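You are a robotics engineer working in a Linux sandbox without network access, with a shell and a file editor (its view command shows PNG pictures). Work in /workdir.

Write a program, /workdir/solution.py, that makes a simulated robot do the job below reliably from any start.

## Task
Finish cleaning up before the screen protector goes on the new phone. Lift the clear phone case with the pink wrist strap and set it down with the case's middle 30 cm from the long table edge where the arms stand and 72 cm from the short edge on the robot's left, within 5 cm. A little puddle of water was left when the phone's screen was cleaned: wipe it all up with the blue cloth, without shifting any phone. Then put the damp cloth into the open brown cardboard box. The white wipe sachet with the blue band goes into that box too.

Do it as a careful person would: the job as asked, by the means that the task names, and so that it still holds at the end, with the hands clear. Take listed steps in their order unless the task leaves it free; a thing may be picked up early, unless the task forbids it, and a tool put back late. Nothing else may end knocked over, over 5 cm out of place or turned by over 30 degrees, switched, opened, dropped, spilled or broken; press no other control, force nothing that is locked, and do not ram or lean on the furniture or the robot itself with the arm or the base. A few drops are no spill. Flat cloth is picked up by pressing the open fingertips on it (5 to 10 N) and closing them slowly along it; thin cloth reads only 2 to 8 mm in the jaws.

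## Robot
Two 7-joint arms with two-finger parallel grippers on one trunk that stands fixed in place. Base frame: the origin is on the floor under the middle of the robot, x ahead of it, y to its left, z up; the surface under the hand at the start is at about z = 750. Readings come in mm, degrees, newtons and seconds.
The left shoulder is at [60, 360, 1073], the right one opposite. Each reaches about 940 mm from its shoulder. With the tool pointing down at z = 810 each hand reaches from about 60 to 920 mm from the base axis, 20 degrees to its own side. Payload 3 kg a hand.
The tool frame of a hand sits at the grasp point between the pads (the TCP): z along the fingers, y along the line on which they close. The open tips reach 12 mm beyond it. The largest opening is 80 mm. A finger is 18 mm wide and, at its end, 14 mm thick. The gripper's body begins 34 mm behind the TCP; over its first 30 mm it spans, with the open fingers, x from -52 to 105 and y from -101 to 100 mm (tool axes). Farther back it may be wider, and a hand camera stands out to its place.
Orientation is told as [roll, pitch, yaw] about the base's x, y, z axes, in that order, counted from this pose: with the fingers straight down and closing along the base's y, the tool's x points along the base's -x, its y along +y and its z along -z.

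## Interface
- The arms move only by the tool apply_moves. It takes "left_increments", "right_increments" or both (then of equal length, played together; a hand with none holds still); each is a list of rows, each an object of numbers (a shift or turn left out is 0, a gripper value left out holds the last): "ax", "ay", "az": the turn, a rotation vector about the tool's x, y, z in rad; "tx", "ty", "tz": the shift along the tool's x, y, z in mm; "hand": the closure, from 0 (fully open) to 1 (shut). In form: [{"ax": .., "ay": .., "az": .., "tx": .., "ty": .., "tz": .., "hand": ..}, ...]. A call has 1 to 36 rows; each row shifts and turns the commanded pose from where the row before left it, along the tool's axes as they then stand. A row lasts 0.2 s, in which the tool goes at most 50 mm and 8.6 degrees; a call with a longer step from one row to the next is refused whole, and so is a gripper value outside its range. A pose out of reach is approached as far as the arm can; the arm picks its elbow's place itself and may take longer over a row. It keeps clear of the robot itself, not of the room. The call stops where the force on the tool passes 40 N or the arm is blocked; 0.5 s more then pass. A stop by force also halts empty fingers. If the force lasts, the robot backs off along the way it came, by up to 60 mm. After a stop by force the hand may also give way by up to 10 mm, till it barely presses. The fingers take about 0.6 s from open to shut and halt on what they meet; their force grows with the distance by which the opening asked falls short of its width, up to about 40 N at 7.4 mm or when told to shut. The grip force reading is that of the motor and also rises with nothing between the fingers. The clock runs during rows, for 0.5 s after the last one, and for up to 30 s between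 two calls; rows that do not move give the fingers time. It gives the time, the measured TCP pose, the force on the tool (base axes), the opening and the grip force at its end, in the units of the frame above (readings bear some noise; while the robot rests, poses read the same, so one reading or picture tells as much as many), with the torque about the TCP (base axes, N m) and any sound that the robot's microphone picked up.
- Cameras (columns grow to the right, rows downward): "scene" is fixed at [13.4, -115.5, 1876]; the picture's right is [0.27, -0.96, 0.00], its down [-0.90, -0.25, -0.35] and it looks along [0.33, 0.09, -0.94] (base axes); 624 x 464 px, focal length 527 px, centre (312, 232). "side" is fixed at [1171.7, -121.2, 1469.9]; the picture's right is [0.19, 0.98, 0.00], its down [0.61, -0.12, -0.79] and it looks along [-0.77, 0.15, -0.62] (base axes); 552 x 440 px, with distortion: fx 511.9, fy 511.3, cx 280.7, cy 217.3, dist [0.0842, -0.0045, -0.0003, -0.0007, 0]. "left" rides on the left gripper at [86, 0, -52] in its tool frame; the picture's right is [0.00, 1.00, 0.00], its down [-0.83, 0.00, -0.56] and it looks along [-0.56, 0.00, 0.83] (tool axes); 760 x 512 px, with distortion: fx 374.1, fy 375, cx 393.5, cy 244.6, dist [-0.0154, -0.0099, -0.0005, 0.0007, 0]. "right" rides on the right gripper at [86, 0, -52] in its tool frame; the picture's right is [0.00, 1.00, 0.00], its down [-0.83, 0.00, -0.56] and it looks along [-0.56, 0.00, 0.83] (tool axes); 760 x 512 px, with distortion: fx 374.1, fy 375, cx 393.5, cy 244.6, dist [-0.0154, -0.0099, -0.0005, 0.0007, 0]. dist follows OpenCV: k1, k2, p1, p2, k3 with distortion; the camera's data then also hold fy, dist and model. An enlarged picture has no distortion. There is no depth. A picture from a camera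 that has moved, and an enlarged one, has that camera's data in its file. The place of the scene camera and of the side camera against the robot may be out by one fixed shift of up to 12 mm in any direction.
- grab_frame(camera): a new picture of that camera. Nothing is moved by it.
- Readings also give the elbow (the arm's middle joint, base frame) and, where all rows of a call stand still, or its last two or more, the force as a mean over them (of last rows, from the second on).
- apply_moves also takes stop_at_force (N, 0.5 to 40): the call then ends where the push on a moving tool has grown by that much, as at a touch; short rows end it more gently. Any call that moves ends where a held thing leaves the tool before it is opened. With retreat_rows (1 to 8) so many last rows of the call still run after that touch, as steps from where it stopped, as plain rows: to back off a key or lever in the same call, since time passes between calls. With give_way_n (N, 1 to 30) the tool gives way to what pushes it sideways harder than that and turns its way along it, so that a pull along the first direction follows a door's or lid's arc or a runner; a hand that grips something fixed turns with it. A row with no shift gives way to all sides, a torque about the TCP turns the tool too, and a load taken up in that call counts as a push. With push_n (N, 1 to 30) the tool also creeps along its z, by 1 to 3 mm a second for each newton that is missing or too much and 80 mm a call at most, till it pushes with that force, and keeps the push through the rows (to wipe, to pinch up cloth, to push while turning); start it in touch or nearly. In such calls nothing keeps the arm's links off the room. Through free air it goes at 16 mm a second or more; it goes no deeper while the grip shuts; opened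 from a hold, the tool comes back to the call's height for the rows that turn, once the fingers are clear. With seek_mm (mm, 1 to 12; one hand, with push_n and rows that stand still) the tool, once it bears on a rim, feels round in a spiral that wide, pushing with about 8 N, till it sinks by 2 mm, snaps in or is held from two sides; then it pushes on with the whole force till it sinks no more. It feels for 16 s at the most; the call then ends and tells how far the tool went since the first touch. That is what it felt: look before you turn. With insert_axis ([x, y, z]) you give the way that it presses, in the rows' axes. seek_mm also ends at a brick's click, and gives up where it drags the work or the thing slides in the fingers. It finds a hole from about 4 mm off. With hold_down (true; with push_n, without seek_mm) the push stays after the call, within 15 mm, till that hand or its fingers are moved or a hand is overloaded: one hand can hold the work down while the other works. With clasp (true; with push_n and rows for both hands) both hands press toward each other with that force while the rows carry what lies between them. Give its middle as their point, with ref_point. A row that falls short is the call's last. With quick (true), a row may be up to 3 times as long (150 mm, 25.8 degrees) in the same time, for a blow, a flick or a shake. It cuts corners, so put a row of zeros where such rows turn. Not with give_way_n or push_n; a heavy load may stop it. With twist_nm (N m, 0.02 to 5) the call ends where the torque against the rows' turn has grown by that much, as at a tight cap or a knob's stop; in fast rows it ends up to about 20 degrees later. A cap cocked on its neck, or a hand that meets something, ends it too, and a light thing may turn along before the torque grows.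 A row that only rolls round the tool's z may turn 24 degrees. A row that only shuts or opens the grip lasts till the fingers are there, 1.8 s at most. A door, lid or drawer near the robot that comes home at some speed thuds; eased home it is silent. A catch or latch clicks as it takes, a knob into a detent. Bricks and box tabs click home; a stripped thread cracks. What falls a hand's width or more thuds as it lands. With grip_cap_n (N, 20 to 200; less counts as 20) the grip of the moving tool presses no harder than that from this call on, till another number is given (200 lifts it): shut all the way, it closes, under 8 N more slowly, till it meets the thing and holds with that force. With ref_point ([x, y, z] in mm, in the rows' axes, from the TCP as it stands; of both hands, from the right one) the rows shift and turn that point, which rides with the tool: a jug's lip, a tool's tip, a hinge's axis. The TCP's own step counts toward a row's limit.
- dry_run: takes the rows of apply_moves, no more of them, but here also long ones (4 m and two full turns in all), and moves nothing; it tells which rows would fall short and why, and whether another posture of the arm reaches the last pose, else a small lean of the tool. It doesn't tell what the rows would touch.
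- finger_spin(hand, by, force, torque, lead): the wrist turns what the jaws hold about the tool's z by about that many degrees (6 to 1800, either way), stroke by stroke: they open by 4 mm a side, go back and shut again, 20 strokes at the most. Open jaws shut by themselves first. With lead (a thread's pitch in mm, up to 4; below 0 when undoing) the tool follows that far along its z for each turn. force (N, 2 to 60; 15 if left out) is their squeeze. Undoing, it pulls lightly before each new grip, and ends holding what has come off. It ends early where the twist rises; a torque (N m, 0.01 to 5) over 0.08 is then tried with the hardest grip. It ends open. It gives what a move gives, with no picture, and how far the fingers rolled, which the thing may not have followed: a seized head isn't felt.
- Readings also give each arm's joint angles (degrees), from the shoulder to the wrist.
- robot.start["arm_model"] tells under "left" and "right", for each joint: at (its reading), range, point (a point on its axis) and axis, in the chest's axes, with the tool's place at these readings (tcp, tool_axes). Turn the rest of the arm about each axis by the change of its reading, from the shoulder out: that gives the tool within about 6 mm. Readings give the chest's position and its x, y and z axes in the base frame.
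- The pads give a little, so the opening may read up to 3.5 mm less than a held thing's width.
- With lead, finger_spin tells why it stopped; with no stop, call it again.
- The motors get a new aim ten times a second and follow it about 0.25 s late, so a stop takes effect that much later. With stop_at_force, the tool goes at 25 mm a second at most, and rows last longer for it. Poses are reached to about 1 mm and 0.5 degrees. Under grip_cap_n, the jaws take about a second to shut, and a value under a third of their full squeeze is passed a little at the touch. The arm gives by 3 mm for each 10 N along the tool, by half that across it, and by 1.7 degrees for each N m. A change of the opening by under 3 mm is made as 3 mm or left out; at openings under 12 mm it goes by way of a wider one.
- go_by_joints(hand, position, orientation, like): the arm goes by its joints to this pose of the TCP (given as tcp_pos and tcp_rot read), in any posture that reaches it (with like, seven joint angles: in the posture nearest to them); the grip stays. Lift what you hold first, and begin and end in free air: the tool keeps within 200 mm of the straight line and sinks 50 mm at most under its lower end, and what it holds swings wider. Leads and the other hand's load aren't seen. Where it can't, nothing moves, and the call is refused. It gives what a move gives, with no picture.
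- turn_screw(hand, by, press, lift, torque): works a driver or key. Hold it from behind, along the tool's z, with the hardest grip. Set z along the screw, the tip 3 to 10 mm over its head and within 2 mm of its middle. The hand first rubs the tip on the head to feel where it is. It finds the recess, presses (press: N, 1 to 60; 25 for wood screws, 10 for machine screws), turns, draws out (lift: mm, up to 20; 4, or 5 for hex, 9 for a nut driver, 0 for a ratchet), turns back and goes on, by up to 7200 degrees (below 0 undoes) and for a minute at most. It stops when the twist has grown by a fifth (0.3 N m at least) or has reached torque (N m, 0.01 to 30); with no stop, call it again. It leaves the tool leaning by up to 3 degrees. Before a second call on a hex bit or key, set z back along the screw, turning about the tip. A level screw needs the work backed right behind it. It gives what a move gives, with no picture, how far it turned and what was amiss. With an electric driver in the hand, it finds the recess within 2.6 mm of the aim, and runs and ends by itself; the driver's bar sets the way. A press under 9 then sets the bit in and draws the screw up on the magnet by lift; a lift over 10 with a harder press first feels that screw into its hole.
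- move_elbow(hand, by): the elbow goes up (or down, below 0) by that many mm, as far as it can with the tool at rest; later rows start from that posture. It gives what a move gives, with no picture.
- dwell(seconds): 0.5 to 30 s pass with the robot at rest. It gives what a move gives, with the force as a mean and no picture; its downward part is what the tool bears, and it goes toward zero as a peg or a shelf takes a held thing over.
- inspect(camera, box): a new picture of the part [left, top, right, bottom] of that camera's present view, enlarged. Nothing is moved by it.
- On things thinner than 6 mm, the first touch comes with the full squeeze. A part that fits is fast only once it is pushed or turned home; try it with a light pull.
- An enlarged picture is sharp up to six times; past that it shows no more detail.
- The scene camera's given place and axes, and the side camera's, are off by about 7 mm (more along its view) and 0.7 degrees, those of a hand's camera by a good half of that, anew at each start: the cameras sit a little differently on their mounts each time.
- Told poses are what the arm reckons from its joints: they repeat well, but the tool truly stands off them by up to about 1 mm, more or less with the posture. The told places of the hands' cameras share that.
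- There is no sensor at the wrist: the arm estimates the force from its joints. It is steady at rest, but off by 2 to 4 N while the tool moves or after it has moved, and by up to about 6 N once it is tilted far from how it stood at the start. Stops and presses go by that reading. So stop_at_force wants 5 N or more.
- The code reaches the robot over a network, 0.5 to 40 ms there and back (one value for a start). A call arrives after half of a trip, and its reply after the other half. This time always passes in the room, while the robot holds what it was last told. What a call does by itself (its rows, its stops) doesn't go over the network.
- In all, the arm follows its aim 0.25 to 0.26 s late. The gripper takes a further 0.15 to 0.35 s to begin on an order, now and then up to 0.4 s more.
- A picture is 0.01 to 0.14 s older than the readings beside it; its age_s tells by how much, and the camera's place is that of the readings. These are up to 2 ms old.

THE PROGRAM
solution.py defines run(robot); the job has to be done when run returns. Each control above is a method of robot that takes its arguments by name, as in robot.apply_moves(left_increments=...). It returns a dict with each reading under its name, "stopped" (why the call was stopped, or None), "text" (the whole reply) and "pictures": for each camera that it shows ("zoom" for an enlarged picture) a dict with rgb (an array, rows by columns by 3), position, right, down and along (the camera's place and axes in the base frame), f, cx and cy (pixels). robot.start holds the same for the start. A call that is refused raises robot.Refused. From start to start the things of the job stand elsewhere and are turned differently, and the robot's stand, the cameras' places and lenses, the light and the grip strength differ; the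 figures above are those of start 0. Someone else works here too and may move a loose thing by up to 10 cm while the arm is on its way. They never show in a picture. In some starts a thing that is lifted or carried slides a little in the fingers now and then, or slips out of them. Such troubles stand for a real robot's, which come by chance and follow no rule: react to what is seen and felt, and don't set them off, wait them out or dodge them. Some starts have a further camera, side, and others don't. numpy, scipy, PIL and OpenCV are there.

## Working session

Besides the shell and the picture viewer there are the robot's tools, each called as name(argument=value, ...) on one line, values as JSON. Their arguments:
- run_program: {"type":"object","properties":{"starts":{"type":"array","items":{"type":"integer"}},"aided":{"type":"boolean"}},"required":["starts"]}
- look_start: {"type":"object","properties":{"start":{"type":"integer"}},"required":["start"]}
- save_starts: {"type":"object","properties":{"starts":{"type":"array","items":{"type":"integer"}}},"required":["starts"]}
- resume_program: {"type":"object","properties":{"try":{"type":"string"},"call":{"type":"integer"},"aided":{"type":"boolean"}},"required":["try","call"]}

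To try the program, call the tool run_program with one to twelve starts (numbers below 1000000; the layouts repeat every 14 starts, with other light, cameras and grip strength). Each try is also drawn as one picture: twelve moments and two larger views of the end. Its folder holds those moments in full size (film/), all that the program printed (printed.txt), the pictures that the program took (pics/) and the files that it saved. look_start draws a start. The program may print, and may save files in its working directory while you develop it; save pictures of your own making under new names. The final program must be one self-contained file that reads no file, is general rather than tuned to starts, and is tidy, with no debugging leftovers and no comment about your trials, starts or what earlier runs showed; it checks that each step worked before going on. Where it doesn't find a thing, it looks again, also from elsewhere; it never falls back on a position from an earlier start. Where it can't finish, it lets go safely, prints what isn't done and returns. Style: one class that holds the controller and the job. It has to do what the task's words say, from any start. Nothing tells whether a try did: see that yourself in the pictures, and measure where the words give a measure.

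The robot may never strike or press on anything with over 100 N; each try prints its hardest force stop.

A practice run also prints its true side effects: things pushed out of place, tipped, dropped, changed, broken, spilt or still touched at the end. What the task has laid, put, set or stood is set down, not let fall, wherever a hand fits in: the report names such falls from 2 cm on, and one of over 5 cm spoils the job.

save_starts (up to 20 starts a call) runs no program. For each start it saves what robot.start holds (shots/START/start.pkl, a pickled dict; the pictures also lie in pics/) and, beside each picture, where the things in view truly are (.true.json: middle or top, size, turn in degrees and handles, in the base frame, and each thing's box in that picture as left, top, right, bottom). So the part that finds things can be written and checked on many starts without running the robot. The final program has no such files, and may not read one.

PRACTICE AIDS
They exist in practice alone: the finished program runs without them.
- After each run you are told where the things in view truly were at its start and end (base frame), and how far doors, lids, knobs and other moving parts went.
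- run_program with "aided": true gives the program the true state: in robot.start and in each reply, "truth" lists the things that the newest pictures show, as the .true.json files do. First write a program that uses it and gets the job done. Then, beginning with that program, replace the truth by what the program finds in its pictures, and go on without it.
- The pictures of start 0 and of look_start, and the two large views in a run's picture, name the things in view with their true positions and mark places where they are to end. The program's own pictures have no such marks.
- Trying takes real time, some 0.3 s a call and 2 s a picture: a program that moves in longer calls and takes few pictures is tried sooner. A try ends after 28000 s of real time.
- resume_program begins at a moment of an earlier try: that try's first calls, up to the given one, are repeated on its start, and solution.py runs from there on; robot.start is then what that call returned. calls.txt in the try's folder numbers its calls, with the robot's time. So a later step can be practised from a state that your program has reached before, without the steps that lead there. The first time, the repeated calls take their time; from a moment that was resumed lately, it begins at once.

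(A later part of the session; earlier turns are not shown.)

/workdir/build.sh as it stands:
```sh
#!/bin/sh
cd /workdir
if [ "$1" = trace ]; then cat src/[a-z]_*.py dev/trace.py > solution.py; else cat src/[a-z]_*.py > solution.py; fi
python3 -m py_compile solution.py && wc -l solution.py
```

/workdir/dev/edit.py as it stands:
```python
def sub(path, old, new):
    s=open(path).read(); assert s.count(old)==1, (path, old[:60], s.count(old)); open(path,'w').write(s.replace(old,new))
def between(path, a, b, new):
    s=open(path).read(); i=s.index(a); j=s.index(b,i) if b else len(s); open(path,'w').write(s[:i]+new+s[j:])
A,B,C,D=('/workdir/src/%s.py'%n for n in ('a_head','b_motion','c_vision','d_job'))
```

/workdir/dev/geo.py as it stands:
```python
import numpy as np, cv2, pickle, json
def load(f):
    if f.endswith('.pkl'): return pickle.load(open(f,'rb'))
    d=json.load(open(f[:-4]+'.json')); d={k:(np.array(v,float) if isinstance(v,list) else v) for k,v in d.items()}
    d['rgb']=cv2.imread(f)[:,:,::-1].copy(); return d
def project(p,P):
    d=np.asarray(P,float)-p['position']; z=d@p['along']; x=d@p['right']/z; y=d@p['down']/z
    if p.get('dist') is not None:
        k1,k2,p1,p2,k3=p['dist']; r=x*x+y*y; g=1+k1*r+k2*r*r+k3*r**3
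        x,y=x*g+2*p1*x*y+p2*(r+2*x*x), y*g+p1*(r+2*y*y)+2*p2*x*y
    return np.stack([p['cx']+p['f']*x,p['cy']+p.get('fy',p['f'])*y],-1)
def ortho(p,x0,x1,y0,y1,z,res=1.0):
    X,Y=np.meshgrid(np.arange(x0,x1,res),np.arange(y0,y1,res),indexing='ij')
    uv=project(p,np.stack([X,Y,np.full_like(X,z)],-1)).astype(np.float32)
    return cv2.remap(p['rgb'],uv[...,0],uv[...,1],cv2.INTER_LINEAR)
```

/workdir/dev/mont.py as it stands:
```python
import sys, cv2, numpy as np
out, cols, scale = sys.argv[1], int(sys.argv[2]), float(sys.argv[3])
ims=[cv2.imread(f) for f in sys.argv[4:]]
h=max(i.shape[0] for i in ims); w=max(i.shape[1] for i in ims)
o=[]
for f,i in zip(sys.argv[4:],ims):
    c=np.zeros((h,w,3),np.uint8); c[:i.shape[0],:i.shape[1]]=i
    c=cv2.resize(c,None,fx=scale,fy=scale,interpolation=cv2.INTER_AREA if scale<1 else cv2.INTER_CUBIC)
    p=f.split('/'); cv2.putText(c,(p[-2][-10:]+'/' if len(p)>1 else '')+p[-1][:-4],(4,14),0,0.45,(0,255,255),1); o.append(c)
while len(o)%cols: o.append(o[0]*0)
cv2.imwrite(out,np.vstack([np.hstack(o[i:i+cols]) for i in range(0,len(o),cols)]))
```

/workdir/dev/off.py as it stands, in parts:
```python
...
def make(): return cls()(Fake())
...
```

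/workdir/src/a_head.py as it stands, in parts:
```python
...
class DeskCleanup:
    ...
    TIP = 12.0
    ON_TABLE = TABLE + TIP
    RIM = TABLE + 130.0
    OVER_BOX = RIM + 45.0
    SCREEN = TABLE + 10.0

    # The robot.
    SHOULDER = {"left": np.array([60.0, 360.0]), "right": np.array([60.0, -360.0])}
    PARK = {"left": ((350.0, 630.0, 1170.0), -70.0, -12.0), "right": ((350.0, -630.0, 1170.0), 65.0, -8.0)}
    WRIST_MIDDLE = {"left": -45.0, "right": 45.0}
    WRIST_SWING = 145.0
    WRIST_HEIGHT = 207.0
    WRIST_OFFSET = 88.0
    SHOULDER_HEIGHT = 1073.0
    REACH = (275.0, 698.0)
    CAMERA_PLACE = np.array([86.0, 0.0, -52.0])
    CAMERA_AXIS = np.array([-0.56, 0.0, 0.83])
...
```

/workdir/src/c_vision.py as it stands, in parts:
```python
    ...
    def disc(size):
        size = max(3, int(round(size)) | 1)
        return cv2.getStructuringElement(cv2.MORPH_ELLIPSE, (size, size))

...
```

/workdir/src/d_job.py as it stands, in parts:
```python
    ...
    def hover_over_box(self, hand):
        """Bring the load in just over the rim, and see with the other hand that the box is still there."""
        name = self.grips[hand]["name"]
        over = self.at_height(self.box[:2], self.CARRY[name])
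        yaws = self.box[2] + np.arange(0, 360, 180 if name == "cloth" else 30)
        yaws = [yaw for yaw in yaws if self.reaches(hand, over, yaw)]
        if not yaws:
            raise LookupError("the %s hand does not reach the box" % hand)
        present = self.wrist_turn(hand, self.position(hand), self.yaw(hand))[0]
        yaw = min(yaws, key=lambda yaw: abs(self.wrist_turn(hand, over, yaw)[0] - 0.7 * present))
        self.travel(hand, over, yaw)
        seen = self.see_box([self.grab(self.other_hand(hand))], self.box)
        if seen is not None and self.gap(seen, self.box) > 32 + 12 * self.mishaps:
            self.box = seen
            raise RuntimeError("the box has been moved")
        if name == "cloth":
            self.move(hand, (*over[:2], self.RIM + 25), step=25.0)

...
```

View /workdir/view/m2.png

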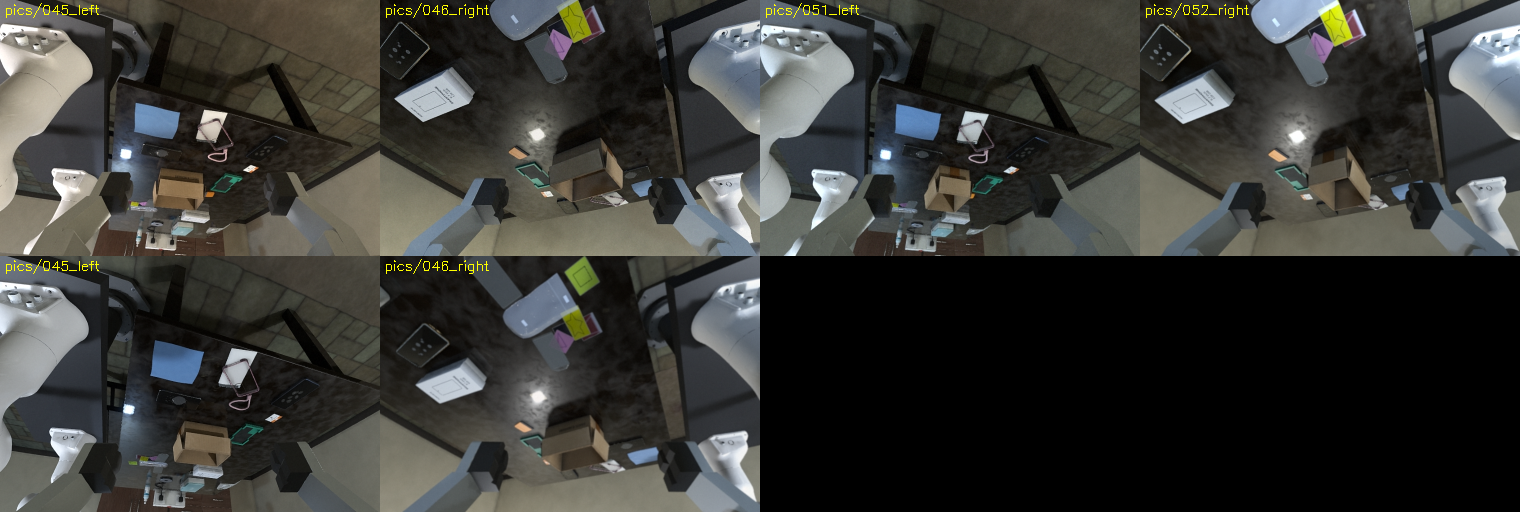

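```bash
cd /workdir; python3 - <<'EOF'
import pickle,glob
f=glob.glob('shots/*/start.pkl')[0]; s=pickle.load(open(f,'rb'))
m=s['arm_model']['right']
print([ (j['range']) for j in (m['joints'] if isinstance(m,dict) and 'joints' in m else m)])
EOF
python3 - <<'EOF'
import os; os.chdir('/workdir')
exec(open('dev/edit.py').read())
sub(A,'''((350.0, 630.0, 1170.0), -70.0, -12.0), "right": ((350.0, -630.0, 1170.0), 65.0, -8.0)''','''((410.0, 630.0, 1170.0), -72.0, -8.0), "right": ((410.0, -630.0, 1170.0), 68.0, -5.0)''')
sub(D,'> 32 + 12 * self.mishaps','> 36 + 12 * self.mishaps')
EOF
./build.sh trace
```

```text
1431 solution.py
Traceback (most recent call last):
  File "<stdin>", line 4, in <module>
TypeError: string indices must be integers, not 'str'
```

run_program(starts=[1,3,4,6,7,13])

```text
start 1: the program ran to its end; ended at 279 s after 128 calls; force stops 0; side effects: none; picture: runs/026_start1/film.png
truly, at the start (base frame, mm): clear phone case middle [572.0, 234.0, 758.0], turned -133.0 degrees; clear middle patch top [500.0, -370.0, 750.0], turned -90.0 degrees; wet wipe sachet middle [259.0, -184.0, 751.0], turned 93.0 degrees; open cardboard box middle [573.0, -120.0, 815.0], turned -90.0 degrees; microfibre cloth middle [344.0, 218.0, 751.0], its own corners [[262.0, 289.0, 751.0], [274.0, 141.0, 751.0], [421.0, 149.0, 751.0], [409.0, 296.0, 751.0]], 100% lying open; felt squeegee middle [760.0, -285.0, 753.0], turned -78.0 degrees; strap ring middle [640.0, 175.0, 756.0], turned to 0.1 degrees (shut -55.0, open 105.0); strap collar middle [647.0, 158.0, 756.0], turned to -0.8 degrees (shut -95.0, open 95.0); fitting tray middle [785.0, -120.0, 756.0], turned -2.0 degrees
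truly, at the end (base frame, mm): clear phone case middle [505.0, -369.0, 756.0], turned -130.0 degrees; clear middle patch top [500.0, -370.0, 750.0], turned -90.0 degrees; wet wipe sachet middle [574.0, -117.0, 775.0], turned 123.0 degrees; open cardboard box middle [573.0, -120.0, 815.0], turned -90.0 degrees; microfibre cloth middle [578.0, -117.0, 765.0], its own corners [[559.0, -50.0, 757.0], [587.0, -157.0, 759.0], [617.0, -137.0, 757.0], [590.0, -64.0, 759.0]], 44% lying open; circle card middle [400.0, -603.0, 750.0], turned -90.0 degrees; clear wrapper middle [433.0, -683.0, 752.0]; triangle card middle [420.0, -581.0, 751.0], turned -54.0 degrees; star card middle [360.0, -613.0, 751.0], turned -90.0 degrees; card holder middle [462.0, -557.0, 752.0], turned -92.0 degrees; trapezium card middle [336.0, -591.0, 750.0], turned -85.0 degrees; square card middle [300.0, -708.0, 750.0], turned -80.0 degrees
truly, parts that move: strap ring turns from -55 (shut) to 105 (open) degrees: 0.1 at the start, -2.1 to 76.8 on the way, 40.2 at the end; strap collar turns from -95 (shut) to 95 (open) degrees: -0.8 at the start, -8 to 95 on the way, 0.1 at the end; new phone volume up key slides from 0 (shut) to 1 (open) mm: -0 at the start, -0 to -0 on the way, -0 at the end; new phone volume down key slides from 0 (shut) to 1 (open) mm: -0 at the start, -0 to -0 on the way, -0 at the end; new phone power key slides from 0 (shut) to 1 (open) mm: -0 at the start, -0 to -0 on the way, -0 at the end
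All done.
table [208.7, 352.6, -0.2] clock 279.1

start 3: the program ran to its end; ended at 292 s after 139 calls; force stops 1, the hardest at 40 N; side effects: none; picture: runs/026_start3/film.png
truly, at the start (base frame, mm): clear phone case middle [622.0, 284.0, 758.0], turned -133.0 degrees; clear middle patch top [550.0, -320.0, 750.0], turned -90.0 degrees; wet wipe sachet middle [316.0, -48.0, 751.0], turned -140.0 degrees; open cardboard box middle [601.0, -104.0, 815.0], turned 7.0 degrees; microfibre cloth middle [394.0, 268.0, 751.0], its own corners [[312.0, 338.0, 751.0], [324.0, 191.0, 751.0], [471.0, 199.0, 751.0], [459.0, 346.0, 751.0]], 100% lying open; paper sleeve middle [584.0, 319.0, 752.0]; screen protector middle [586.0, 304.0, 751.0], turned -170.0 degrees; backing film middle [590.0, 305.0, 751.0], turned -170.0 degrees; new phone middle [450.0, 100.0, 755.0], turned -90.0 degrees
truly, at the end (base frame, mm): clear phone case middle [540.0, -314.0, 756.0], turned 110.0 degrees; clear middle patch top [550.0, -320.0, 750.0], turned -90.0 degrees; wet wipe sachet middle [597.0, -92.0, 777.0], turned -143.0 degrees; open cardboard box middle [601.0, -104.0, 815.0], turned 7.0 degrees; microfibre cloth middle [594.0, -109.0, 765.0], its own corners [[529.0, -128.0, 757.0], [624.0, -128.0, 757.0], [658.0, -113.0, 756.0], [528.0, -103.0, 756.0]], 32% lying open; clear wrapper middle [483.0, -633.0, 752.0]; star card middle [409.0, -563.0, 751.0], turned -90.0 degrees; square card middle [350.0, -658.0, 750.0], turned -80.0 degrees; circle card middle [450.0, -553.0, 750.0], turned -90.0 degrees; trapezium card middle [386.0, -541.0, 750.0], turned -86.0 degrees; triangle card middle [469.0, -531.0, 751.0], turned -54.0 degrees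; card holder middle [511.0, -507.0, 752.0], turned -92.0 degrees; spare card holder middle [531.0, -741.0, 751.0], turned 96.0 degrees
truly, parts that move: strap collar turns from -95 (shut) to 95 (open) degrees: -0.8 at the start, -10.5 to 95 on the way, 0.1 at the end; strap ring turns from -55 (shut) to 105 (open) degrees: 0.1 at the start, 0.1 to 77.9 on the way, 36.7 at the end; new phone volume up key slides from 0 (shut) to 1 (open) mm: -0 at the start, -0 to -0 on the way, -0 at the end; new phone volume down key slides from 0 (shut) to 1 (open) mm: -0 at the start, -0 to -0 on the way, -0 at the end; new phone power key slides from 0 (shut) to 1 (open) mm: -0 at the start, -0 to -0 on the way, -0 at the end
Trouble: the sachet has been moved
All done.
table [251.2, 390.6, 0.2] clock 292.1

start 4: the program ran to its end; ended at 264 s after 135 calls; force stops 1, the hardest at 40 N; side effects: none; picture: runs/026_start4/film.png
truly, at the start (base frame, mm): clear phone case middle [572.0, 284.0, 758.0], turned -133.0 degrees; clear middle patch top [500.0, -320.0, 750.0], turned -90.0 degrees; wet wipe sachet middle [322.0, -94.0, 751.0], turned 175.0 degrees; open cardboard box middle [567.0, -104.0, 815.0], turned -7.0 degrees; microfibre cloth middle [344.0, 268.0, 751.0], its own corners [[262.0, 338.0, 751.0], [274.0, 191.0, 751.0], [421.0, 199.0, 751.0], [409.0, 346.0, 751.0]], 100% lying open; screen protector middle [536.0, 304.0, 751.0], turned -170.0 degrees; backing film middle [540.0, 305.0, 751.0], turned -170.0 degrees; paper sleeve middle [534.0, 319.0, 752.0]; new phone middle [400.0, 100.0, 755.0], turned -90.0 degrees; new phone volume up key middle [448.0, 62.0, 756.0], slid to -0.0 (shut 0.0, open 1.0); strap collar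 middle [647.0, 208.0, 756.0], turned to -0.8 degrees (shut -95.0, open 95.0); new phone volume down key middle [433.0, 62.0, 756.0], slid to -0.0 (shut 0.0, open 1.0); new phone power key middle [412.0, 62.0, 756.0], slid to -0.0 (shut 0.0, open 1.0); wrist strap middle [643.0, 153.0, 754.0]
truly, at the end (base frame, mm): clear phone case middle [487.0, -312.0, 756.0], turned 60.0 degrees; clear middle patch top [500.0, -320.0, 750.0], turned -90.0 degrees; wet wipe sachet middle [569.0, -128.0, 768.0], turned -170.0 degrees; open cardboard box middle [567.0, -104.0, 815.0], turned -7.0 degrees; microfibre cloth middle [562.0, -103.0, 765.0], its own corners [[493.0, -143.0, 757.0], [592.0, -142.0, 757.0], [633.0, -84.0, 757.0], [499.0, -97.0, 759.0]], 37% lying open; clear wrapper middle [433.0, -633.0, 752.0]; circle card middle [400.0, -553.0, 750.0], turned -90.0 degrees; star card middle [359.0, -563.0, 751.0], turned -90.0 degrees; triangle card middle [419.0, -531.0, 751.0], turned -54.0 degrees; square card middle [300.0, -658.0, 750.0], turned -80.0 degrees; trapezium card middle [336.0, -541.0, 750.0], turned -86.0 degrees; card holder middle [461.0, -507.0, 752.0], turned -92.0 degrees; spare card holder middle [481.0, -741.0, 751.0], turned 96.0 degrees
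truly, parts that move: new phone volume up key slides from 0 (shut) to 1 (open) mm: -0 at the start, -0 to -0 on the way, -0 at the end; strap collar turns from -95 (shut) to 95 (open) degrees: -0.8 at the start, -3.1 to 95 on the way, 0.1 at the end; new phone volume down key slides from 0 (shut) to 1 (open) mm: -0 at the start, -0 to -0 on the way, -0 at the end; new phone power key slides from 0 (shut) to 1 (open) mm: -0 at the start, -0 to -0 on the way, -0 at the end; strap ring turns from -55 (shut) to 105 (open) degrees: 0.1 at the start, -2.7 to 71.3 on the way, 41.8 at the end
All done.
table [201.0, 401.0, 0.0] clock 263.6

start 6: the program ran to its end; ended at 286 s after 137 calls; force stops 0; side effects: none; picture: runs/026_start6/film.png
truly, at the start (base frame, mm): clear phone case middle [572.0, 334.0, 758.0], turned -133.0 degrees; clear middle patch top [500.0, -270.0, 750.0], turned -90.0 degrees; wet wipe sachet middle [348.0, -186.0, 751.0], turned -109.0 degrees; open cardboard box middle [561.0, -24.0, 815.0], turned -12.0 degrees; microfibre cloth middle [344.0, 318.0, 751.0], its own corners [[262.0, 388.0, 751.0], [274.0, 241.0, 751.0], [421.0, 249.0, 751.0], [409.0, 396.0, 751.0]], 100% lying open; screen protector middle [536.0, 354.0, 751.0], turned -170.0 degrees; backing film middle [540.0, 355.0, 751.0], turned -170.0 degrees; paper sleeve middle [534.0, 369.0, 752.0]; strap ring middle [640.0, 275.0, 756.0], turned to 0.1 degrees (shut -55.0, open 105.0); strap collar middle [647.0, 258.0, 756.0], turned to -0.8 degrees (shut -95.0, open 95.0); felt squeegee middle [759.0, -185.0, 753.0], turned -78.0 degrees; wrist strap middle [643.0, 203.0, 754.0]
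truly, at the end (base frame, mm): clear phone case middle [501.0, -284.0, 756.0], turned -70.0 degrees; clear middle patch top [500.0, -270.0, 750.0], turned -90.0 degrees; wet wipe sachet middle [446.0, -168.0, 751.0], turned 110.0 degrees; open cardboard box middle [561.0, -24.0, 815.0], turned -12.0 degrees; microfibre cloth middle [551.0, -22.0, 767.0], its own corners [[504.0, -32.0, 756.0], [621.0, -38.0, 758.0], [611.0, -2.0, 757.0], [489.0, -3.0, 758.0]], 44% lying open; clear wrapper middle [433.0, -583.0, 752.0]; spare card holder middle [481.0, -691.0, 751.0], turned 96.0 degrees; square card middle [300.0, -608.0, 750.0], turned -80.0 degrees; star card middle [359.0, -513.0, 751.0], turned -90.0 degrees; circle card middle [400.0, -503.0, 750.0], turned -90.0 degrees; triangle card middle [419.0, -481.0, 751.0], turned -54.0 degrees; trapezium card middle [336.0, -491.0, 750.0], turned -86.0 degrees
truly, parts that move: strap ring turns from -55 (shut) to 105 (open) degrees: 0.1 at the start, 0.1 to 35.7 on the way, 35.7 at the end; strap collar turns from -95 (shut) to 95 (open) degrees: -0.8 at the start, -1.3 to 94.2 on the way, 0.1 at the end; new phone volume down key slides from 0 (shut) to 1 (open) mm: -0 at the start, -0 to -0 on the way, -0 at the end; new phone volume up key slides from 0 (shut) to 1 (open) mm: -0 at the start, -0 to -0 on the way, -0 at the end; new phone power key slides from 0 (shut) to 1 (open) mm: -0 at the start, -0 to -0 on the way, -0 at the end
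Trouble: the left hand does not reach its aim
Trouble: the sachet slipped out of the fingers
All done.
table [203.8, 445.2, -0.5] clock 285.7

start 7: the program ran to its end; ended at 346 s after 157 calls; force stops 1, the hardest at 40 N; side effects: none; picture: runs/026_start7/film.png
truly, at the start (base frame, mm): clear phone case middle [622.0, 334.0, 758.0], turned -133.0 degrees; clear middle patch top [550.0, -270.0, 750.0], turned -90.0 degrees; wet wipe sachet middle [389.0, -260.0, 751.0], turned 4.0 degrees; open cardboard box middle [624.0, -62.0, 815.0], turned 2.0 degrees; microfibre cloth middle [394.0, 318.0, 751.0], its own corners [[312.0, 389.0, 751.0], [324.0, 241.0, 751.0], [471.0, 249.0, 751.0], [459.0, 396.0, 751.0]], 100% lying open; new phone middle [450.0, 150.0, 755.0], turned -90.0 degrees; screen protector middle [586.0, 354.0, 751.0], turned -170.0 degrees; backing film middle [590.0, 355.0, 751.0], turned -170.0 degrees; wrist strap middle [693.0, 203.0, 754.0]; paper sleeve middle [584.0, 369.0, 752.0]; strap collar middle [697.0, 258.0, 756.0], turned to -0.8 degrees (shut -95.0, open 95.0)
truly, at the end (base frame, mm): clear phone case middle [560.0, -265.0, 756.0], turned 130.0 degrees; clear middle patch top [550.0, -270.0, 750.0], turned -90.0 degrees; wet wipe sachet middle [623.0, -71.0, 786.0], turned 13.0 degrees; open cardboard box middle [624.0, -62.0, 815.0], turned 1.0 degrees; microfibre cloth middle [629.0, -63.0, 768.0], its own corners [[551.0, -75.0, 757.0], [645.0, -56.0, 756.0], [658.0, -41.0, 757.0], [601.0, -29.0, 756.0]], 37% lying open; square card middle [350.0, -608.0, 750.0], turned -80.0 degrees; clear wrapper middle [483.0, -583.0, 752.0]; star card middle [410.0, -513.0, 751.0], turned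 -90.0 degrees; spare card holder middle [531.0, -691.0, 751.0], turned 97.0 degrees; circle card middle [450.0, -503.0, 750.0], turned -90.0 degrees; trapezium card middle [386.0, -491.0, 750.0], turned -85.0 degrees; triangle card middle [470.0, -481.0, 751.0], turned -54.0 degrees
truly, parts that move: strap collar turns from -95 (shut) to 95 (open) degrees: -0.8 at the start, -2.2 to 94.8 on the way, 0.1 at the end; strap ring turns from -55 (shut) to 105 (open) degrees: 0.1 at the start, -0.4 to 76.8 on the way, 36.3 at the end; new phone volume up key slides from 0 (shut) to 1 (open) mm: -0 at the start, -0 to -0 on the way, -0 at the end; new phone volume down key slides from 0 (shut) to 1 (open) mm: -0 at the start, -0 to -0 on the way, -0 at the end; new phone power key slides from 0 (shut) to 1 (open) mm: -0 at the start, -0 to -0 on the way, -0 at the end
Trouble: the right hand does not reach its aim
All done.
table [253.0, 449.0, 0.0] clock 345.9

start 13: the program ran to its end; ended at 273 s after 137 calls; force stops 1, the hardest at 40 N; side effects: none; picture: runs/026_start13/film.png
truly, at the start (base frame, mm): clear phone case middle [622.0, 334.0, 758.0], turned -133.0 degrees; clear middle patch top [550.0, -270.0, 750.0], turned -90.0 degrees; wet wipe sachet middle [363.0, -49.0, 751.0], turned 151.0 degrees; open cardboard box middle [623.0, -20.0, 815.0], turned -90.0 degrees; microfibre cloth middle [394.0, 318.0, 751.0], its own corners [[312.0, 389.0, 751.0], [324.0, 241.0, 751.0], [471.0, 249.0, 751.0], [459.0, 396.0, 751.0]], 100% lying open
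truly, at the end (base frame, mm): clear phone case middle [544.0, -268.0, 756.0], turned 70.0 degrees; clear middle patch top [550.0, -270.0, 750.0], turned -90.0 degrees; wet wipe sachet middle [618.0, -21.0, 781.0], turned 140.0 degrees; open cardboard box middle [623.0, -20.0, 815.0], turned -90.0 degrees; microfibre cloth middle [628.0, -16.0, 764.0], its own corners [[628.0, 57.0, 757.0], [607.0, -70.0, 756.0], [668.0, -61.0, 757.0], [664.0, 19.0, 757.0]], 41% lying open; square card middle [350.0, -608.0, 750.0], turned -80.0 degrees; clear wrapper middle [483.0, -583.0, 752.0]; star card middle [410.0, -513.0, 751.0], turned -90.0 degrees; spare card holder middle [531.0, -691.0, 751.0], turned 97.0 degrees; circle card middle [450.0, -503.0, 750.0], turned -90.0 degrees; trapezium card middle [386.0, -491.0, 750.0], turned -85.0 degrees; triangle card middle [470.0, -481.0, 751.0], turned -54.0 degrees
truly, parts that move: strap collar turns from -95 (shut) to 95 (open) degrees: -0.8 at the start, -2.6 to 95 on the way, 0.1 at the end; strap ring turns from -55 (shut) to 105 (open) degrees: 0.1 at the start, -0.8 to 76 on the way, 42 at the end; new phone volume up key slides from 0 (shut) to 1 (open) mm: -0 at the start, -0 to -0 on the way, -0 at the end; new phone volume down key slides from 0 (shut) to 1 (open) mm: -0 at the start, -0 to -0 on the way, -0 at the end; new phone power key slides from 0 (shut) to 1 (open) mm: -0 at the start, -0 to -0 on the way, -0 at the end
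All done.
table [248.1, 443.6, 0.2] clock 272.7
```

```bash
cd /workdir; for s in 6 7; do echo == $s; grep -v -e calibrate -e clings runs/026_start$s/trace.txt | cut -c1-190; done; grep -h -B2 "stop:" runs/026_start{3,4,13}/trace.txt | cut -c1-170; python3 dev/mont.py view/m1.png 4 0.9 runs/026_start*/final.png
```

```text
== 6
14 see_box -> [561.0, -27.0, -9.0] was None
20 see_box -> [561.0, -27.0, -11.5] was [561.0, -27.0, -9.0]
20 survey((case,phone,cloth,sachet)) -> None
39 find(case) -> ([570.6, 334.3, -42.8],pic)
39 plan_case (left,[0.0, 39.5],0,[497.5, -284.4, 20.0])
45 hover(left,case) -> [572.6, 332.3, -42.2]
54 touch_down -> 764.6 F[0.5, -1.1, 2.8] z764.6
57 take(left,case) -> None open 1.1
80 touch_down -> 765.1 F[0.3, 0.6, 1.1] z765.1
100 find(case) -> ([502.0, -282.9, 20.6],pic)
109 find(phone) -> ([398.6, 148.3, 0.0],pic)
112 find(cloth) -> ([342.4, 316.5, 1.2],pic)
112 workable ('left', '([342.4, 316.5, 762.0],271.2,0.0)', '([342.4, 316.5, 762.0],271.2,0.0)')
118 hover(left,cloth) -> [343.9, 316.5, 3.2]
131 find(cloth) -> ([342.5, 316.4, 1.2],pic)
131 workable ('left', '([342.5, 316.4, 762.0],271.2,0.0)', '([342.5, 316.4, 762.0],271.2,0.0)')
137 hover(left,cloth) -> [343.7, 316.6, 3.4]
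144 touch_down -> 763.7 F[1.6, -1.4, 0.6] z763.7
146 press -> None F[1.5, -1.7, 6.7] z763.5
159 take(left,cloth) -> None open 1.9
167 check_screen -> 2464mm2 [400.6, 150.3, 0.6] 
167 plan_sweep -> (345.6,n=13) [[-63,-6],[-63,28],[46,28],[46,17],[-63,17],[-63,6],[46,6],[46,-6],[-63,-6],[-63,-17],[41,-17],[30,-28],[-63,-28]]
180 touch_down -> 773.1 F[1.0, -1.3, 1.9] z773.1
211 check_screen -> 0mm2 [400.6, 149.3, -0.6] 
216 see_box -> [565.0, -9.0, -10.5] was [561.0, -27.0, -11.5]
217 hover_over_box -> None [561.0, -27.0, -11.5]
234 see_box -> [565.0, -23.0, -11.5] was [561.0, -27.0, -11.5]
234 shows_in_box(cloth) -> True
238 find(sachet) -> ([349.6, -185.7, 340.0],pic)
238 workable ('right', '((349.6,-185.7,762.0),520.0,0.0)', '((349.6,-185.7,910.0),520.0,0.0)')
246 hover(right,sachet) -> [346.6, -184.7, 341.5]
251 touch_down -> 762.6 F[-0.3, -0.7, 0.9] z762.6
253 take(right,sachet) -> None open 54.0
262 ! play RuntimeError('the sachet slipped out of the fingers') {'left': ([411.7, 629.7, 1172.4], 79.8), 'right': ([500.5, -72.7, 909.7], 3.0)}
     None
262 ! hover_over_box RuntimeError('the sachet slipped out of the fingers') 
268 see_box -> [561.0, -26.0, -11.5] was [565.0, -23.0, -11.5]
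268 shows_in_box(sachet) -> True
272 find(case) -> ([503.0, -282.9, 20.6],pic)
== 7
14 see_box -> [627.0, -65.0, 6.5] was None
20 see_box -> [624.0, -65.0, 0.5] was [627.0, -65.0, 6.5]
20 survey((case,phone,cloth,sachet)) -> None
38 find(case) -> ([621.9, 333.6, -42.2],pic)
38 plan_case (left,[45.0, -39.5],0,[560.0, -264.0, -140.0])
46 hover(left,case) -> [625.9, 331.6, -42.8]
55 touch_down -> 763.1 F[1.1, 2.2, 1.8] z763.1
58 take(left,case) -> None open 1.0
80 touch_down -> 765.2 F[0.5, 0.4, 0.9] z765.2
100 find(case) -> ([560.5, -264.5, -140.0],pic)
109 find(phone) -> ([449.9, 149.6, 0.6],pic)
111 find(cloth) -> ([393.8, 316.3, 3.8],pic)
111 workable ('left', '([393.8, 316.3, 762.0],273.8,0.0)', '([393.8, 316.3, 762.0],273.8,0.0)')
117 hover(left,cloth) -> [394.3, 318.2, 4.8]
123 touch_down -> 764.1 F[-1.0, 2.3, -0.2] z764.1
126 stop: row 1 (left hand): the force on the tool passed its limit a 80.0 [0.1, 1.3, 2.0] 763.9
131 press -> None F[-2.3, 1.1, 13.3] z763.8
146 take(left,cloth) -> None open 1.9
154 check_screen -> 2518mm2 [450.9, 146.6, 0.6] 
154 plan_sweep -> (345.6,n=13) [[-63,-6],[-63,28],[47,28],[48,17],[-63,17],[-63,6],[48,6],[47,-6],[-63,-6],[-63,-17],[48,-17],[48,-28],[-63,-28]]
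166 touch_down -> 778.2 F[-0.7, 1.4, -0.3] z778.2
210 check_screen -> 511mm2 [449.9, 146.6, 0.6] 
210 plan_sweep -> (0.6,n=15) [[-63,1],[-63,26],[46,26],[47,17],[-63,17],[-63,9],[47,9],[47,1],[-63,1],[-63,-8],[47,-8],[41,-16],[-63,-16],[-63,-24],[41,-24]]
222 touch_down -> 774.0 F[1.1, 2.1, 0.3] z774.0
256 check_screen -> 0mm2 [451.9, 146.6, 0.0] 
262 see_box -> [621.0, -46.0, -3.0] was [624.0, -65.0, 0.5]
264 hover_over_box -> None [624.0, -65.0, 0.5]
281 see_box -> [624.0, -65.0, 1.5] was [624.0, -65.0, 0.5]
281 shows_in_box(cloth) -> True
284 find(sachet) -> ([389.9, -258.4, 93.0],pic)
284 workable ('right', '((389.9,-258.4,762.0),93.0,0.0)', '((389.9,-258.4,910.0),93.0,0.0)')
290 hover(right,sachet) -> [388.9, -257.4, 93.0]
295 touch_down -> 762.7 F[-1.4, -1.0, 2.5] z762.7
297 take(right,sachet) -> None open 54.1
306 see_box -> [633.0, -69.0, 2.5] was [624.0, -65.0, 1.5]
306 hover_over_box -> None [624.0, -65.0, 1.5]
317 ! shows_in_box RuntimeError('the right hand does not reach its aim') 
328 see_box -> [624.0, -65.0, 2.5] was [624.0, -65.0, 1.5]
328 shows_in_box(sachet) -> True
332 find(case) -> ([560.5, -264.5, -140.0],pic)
125 touch_down -> 763.3 F[0.2, -1.2, 1.9] z763.3
128 press -> None F[-8.1, 2.3, 41.1] z763.1
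129 stop: row 1 (left hand): the force on the tool passed its limit a 77.0 [1.7, -0.1, 2.2] 763.3
--
214 workable ('right', '((321.2,-95.1,762.0),444.5,0.0)', '((321.2,-95.1,910.0),444.5,0.0)')
219 hover(right,sachet) -> [323.2, -95.1, 264.5]
224 stop: row 16 (right hand): the force on the tool passed its limit 69.0 [0.6, -0.9, 0.6] 762.5
--
124 touch_down -> 763.5 F[1.3, -1.4, 0.3] z763.5
129 press -> None F[-1.0, 0.2, 14.4] z763.4
136 stop: row 17 (left hand): the force on the tool passed its limit  2.2 [2.0, -1.0, -0.1] 764.0
```

View /workdir/view/m1.png

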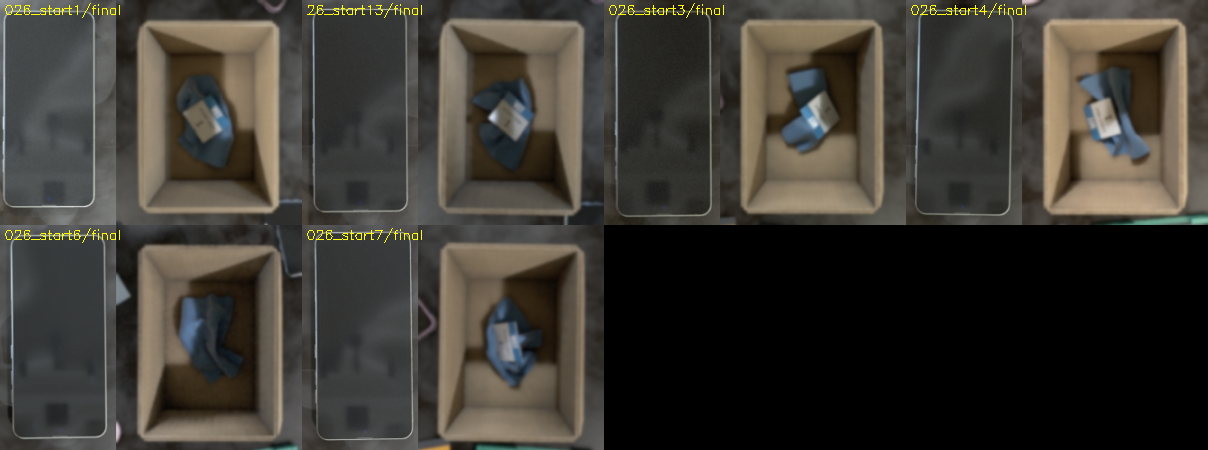

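```bash
cd /workdir; cat > dev/t15.py <<'EOF'
import sys; sys.path.insert(0,'dev')
from off import *
import re
c=make(); tiles=[]
def boxes(d): return [pickle.load(open(f,'rb'))[0] for f in sorted(glob.glob(d+'/box*.pkl'),key=lambda f:int(re.search(r'box(\d+)',f).group(1)))]
def g(v): return np.clip(255*(v['rgb']/255)**0.7,0,255).astype(np.uint8)[...,::-1]
def tint(v):
    r,gr,b=cv2.split(v['rgb']); t=(b-r)/(b+r+20)
    inside=(np.abs(v['grid'])<c.BOX_RIM-3).all(-1); t=t-np.median(t[inside])
    return cv2.applyColorMap(np.clip((t+0.2)/0.7*255,0,255).astype(np.uint8),cv2.COLORMAP_TURBO)
if __name__=='__main__':
    for d in sys.argv[1:]:
        B=boxes(d); tiles.append(np.hstack([g(B[-2]),g(B[-1]),tint(B[-1])]))
    n=3; tiles+=[tiles[0]*0]*(-len(tiles)%n)
    cv2.imwrite('view/m2.png',np.vstack([np.hstack(tiles[i:i+n]) for i in range(0,len(tiles),n)]))
EOF
python3 dev/t15.py runs/026_start{6,1,3,4,7,13} runs/023_start{9,11,12} runs/025_start{1,2,7}
```

```text
(no output)
```

View /workdir/view/m2.png

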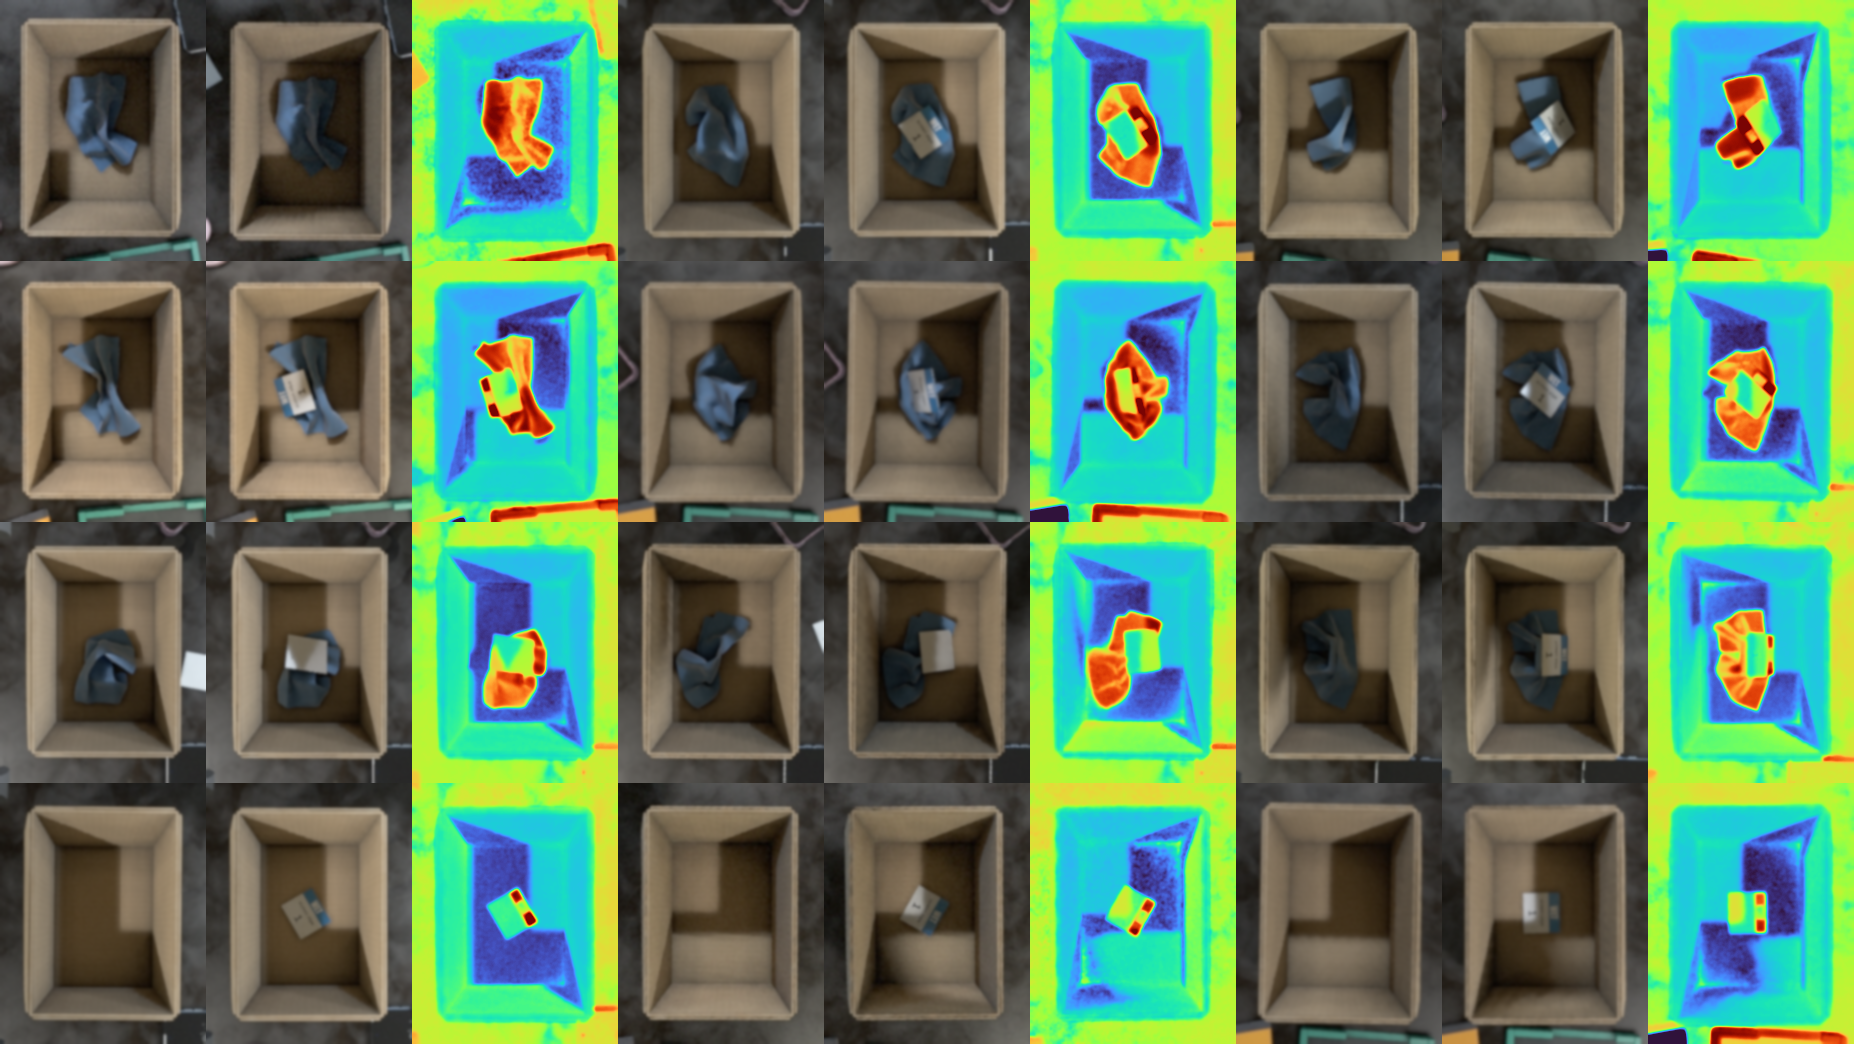

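```bash
cd /workdir; python3 - <<'EOF'
import pickle,glob
f=glob.glob('shots/*/start.pkl')[0]; s=pickle.load(open(f,'rb'))
m=s['arm_model']['right']
for k,v in m.items(): print(k, str(v)[:700])
EOF
cat > dev/t16.py <<'EOF'
import sys; sys.path.insert(0,'dev')
from t15 import *
from scipy import ndimage
def test(a,b):
    inside=(np.abs(b['grid'])<c.BOX_RIM-15).all(-1)
    gain=np.log((b['rgb'].min(-1)+15)/(a['rgb'].min(-1)+15))
    paler=(gain-max(np.median(gain[inside]),0)>0.28)&inside&b['free']
    lab,n=ndimage.label(cv2.morphologyEx(paler.astype(np.uint8),cv2.MORPH_OPEN,c.disc(9)))
    return sorted(np.bincount(lab.ravel())[1:].tolist())[::-1][:3]
for d in sorted(glob.glob('runs/02[0356]_*')):
    B=boxes(d)
    if 'grid' in B[0]: print(d[5:],[test(B[i],B[i+1]) for i in range(len(B)-1)])
EOF
python3 dev/t16.py
```

```text
at [16.81, -5.54, 4.96, 105.99, 0.48, 79.52, 21.67]
range [[-164.0, 164.0], [-99.0, 99.0], [-164.0, 164.0], [6.0, 174.0], [-164.0, 164.0], [-33.0, 179.0], [-209.0, 119.0]]
point [[60.0, -360.0, 0.0], [60.0, -360.0, 0.0], [30.8, -368.8, 314.5], [107.1, -338.3, 322.5], [471.7, -192.8, 333.8], [471.7, -192.8, 333.8], [553.5, -160.3, 226.8]]
axis [[0.0, 0.0, 1.0], [-0.2892, 0.9573, 0.0], [-0.0924, -0.0279, 0.9953], [-0.3705, 0.9288, -0.0084], [0.9139, 0.363, -0.1817], [-0.3691, 0.9294, 0.0], [0.0002, 0.0, -1.0]]
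slides [False, False, False, False, False, False, False]
tcp [553.5, -160.3, 126.8]
tool_axes [[-1.0, 0.0001, -0.0002], [0.0001, 1.0, 0.0], [0.0002, 0.0, -1.0]]
020_start0 [[], [760]]
020_start10 [[278, 124], [1267]]
020_start12 []
020_start8 [[492, 181], [1242]]
023_start10 [[205], [], [], [1218]]
023_start11 [[502, 245, 101], [], [], [], [936, 364]]
023_start12 [[], [], [], [812, 641]]
023_start2 [[739], [], [], [], [], []]
023_start5 [[], [448, 360, 84], [1574]]
023_start9 [[97, 84, 66], [], [], [], [1400, 327]]
025_start1 [[1159]]
025_start2 [[1150]]
025_start7 [[1402]]
026_start1 [[379, 231, 57], [1010]]
026_start13 [[], [1374]]
026_start3 [[872, 113], [1213, 145]]
026_start4 [[398, 136], [1097]]
026_start6 [[197, 151, 140], [307, 57]]
026_start7 [[1219], [809]]
```

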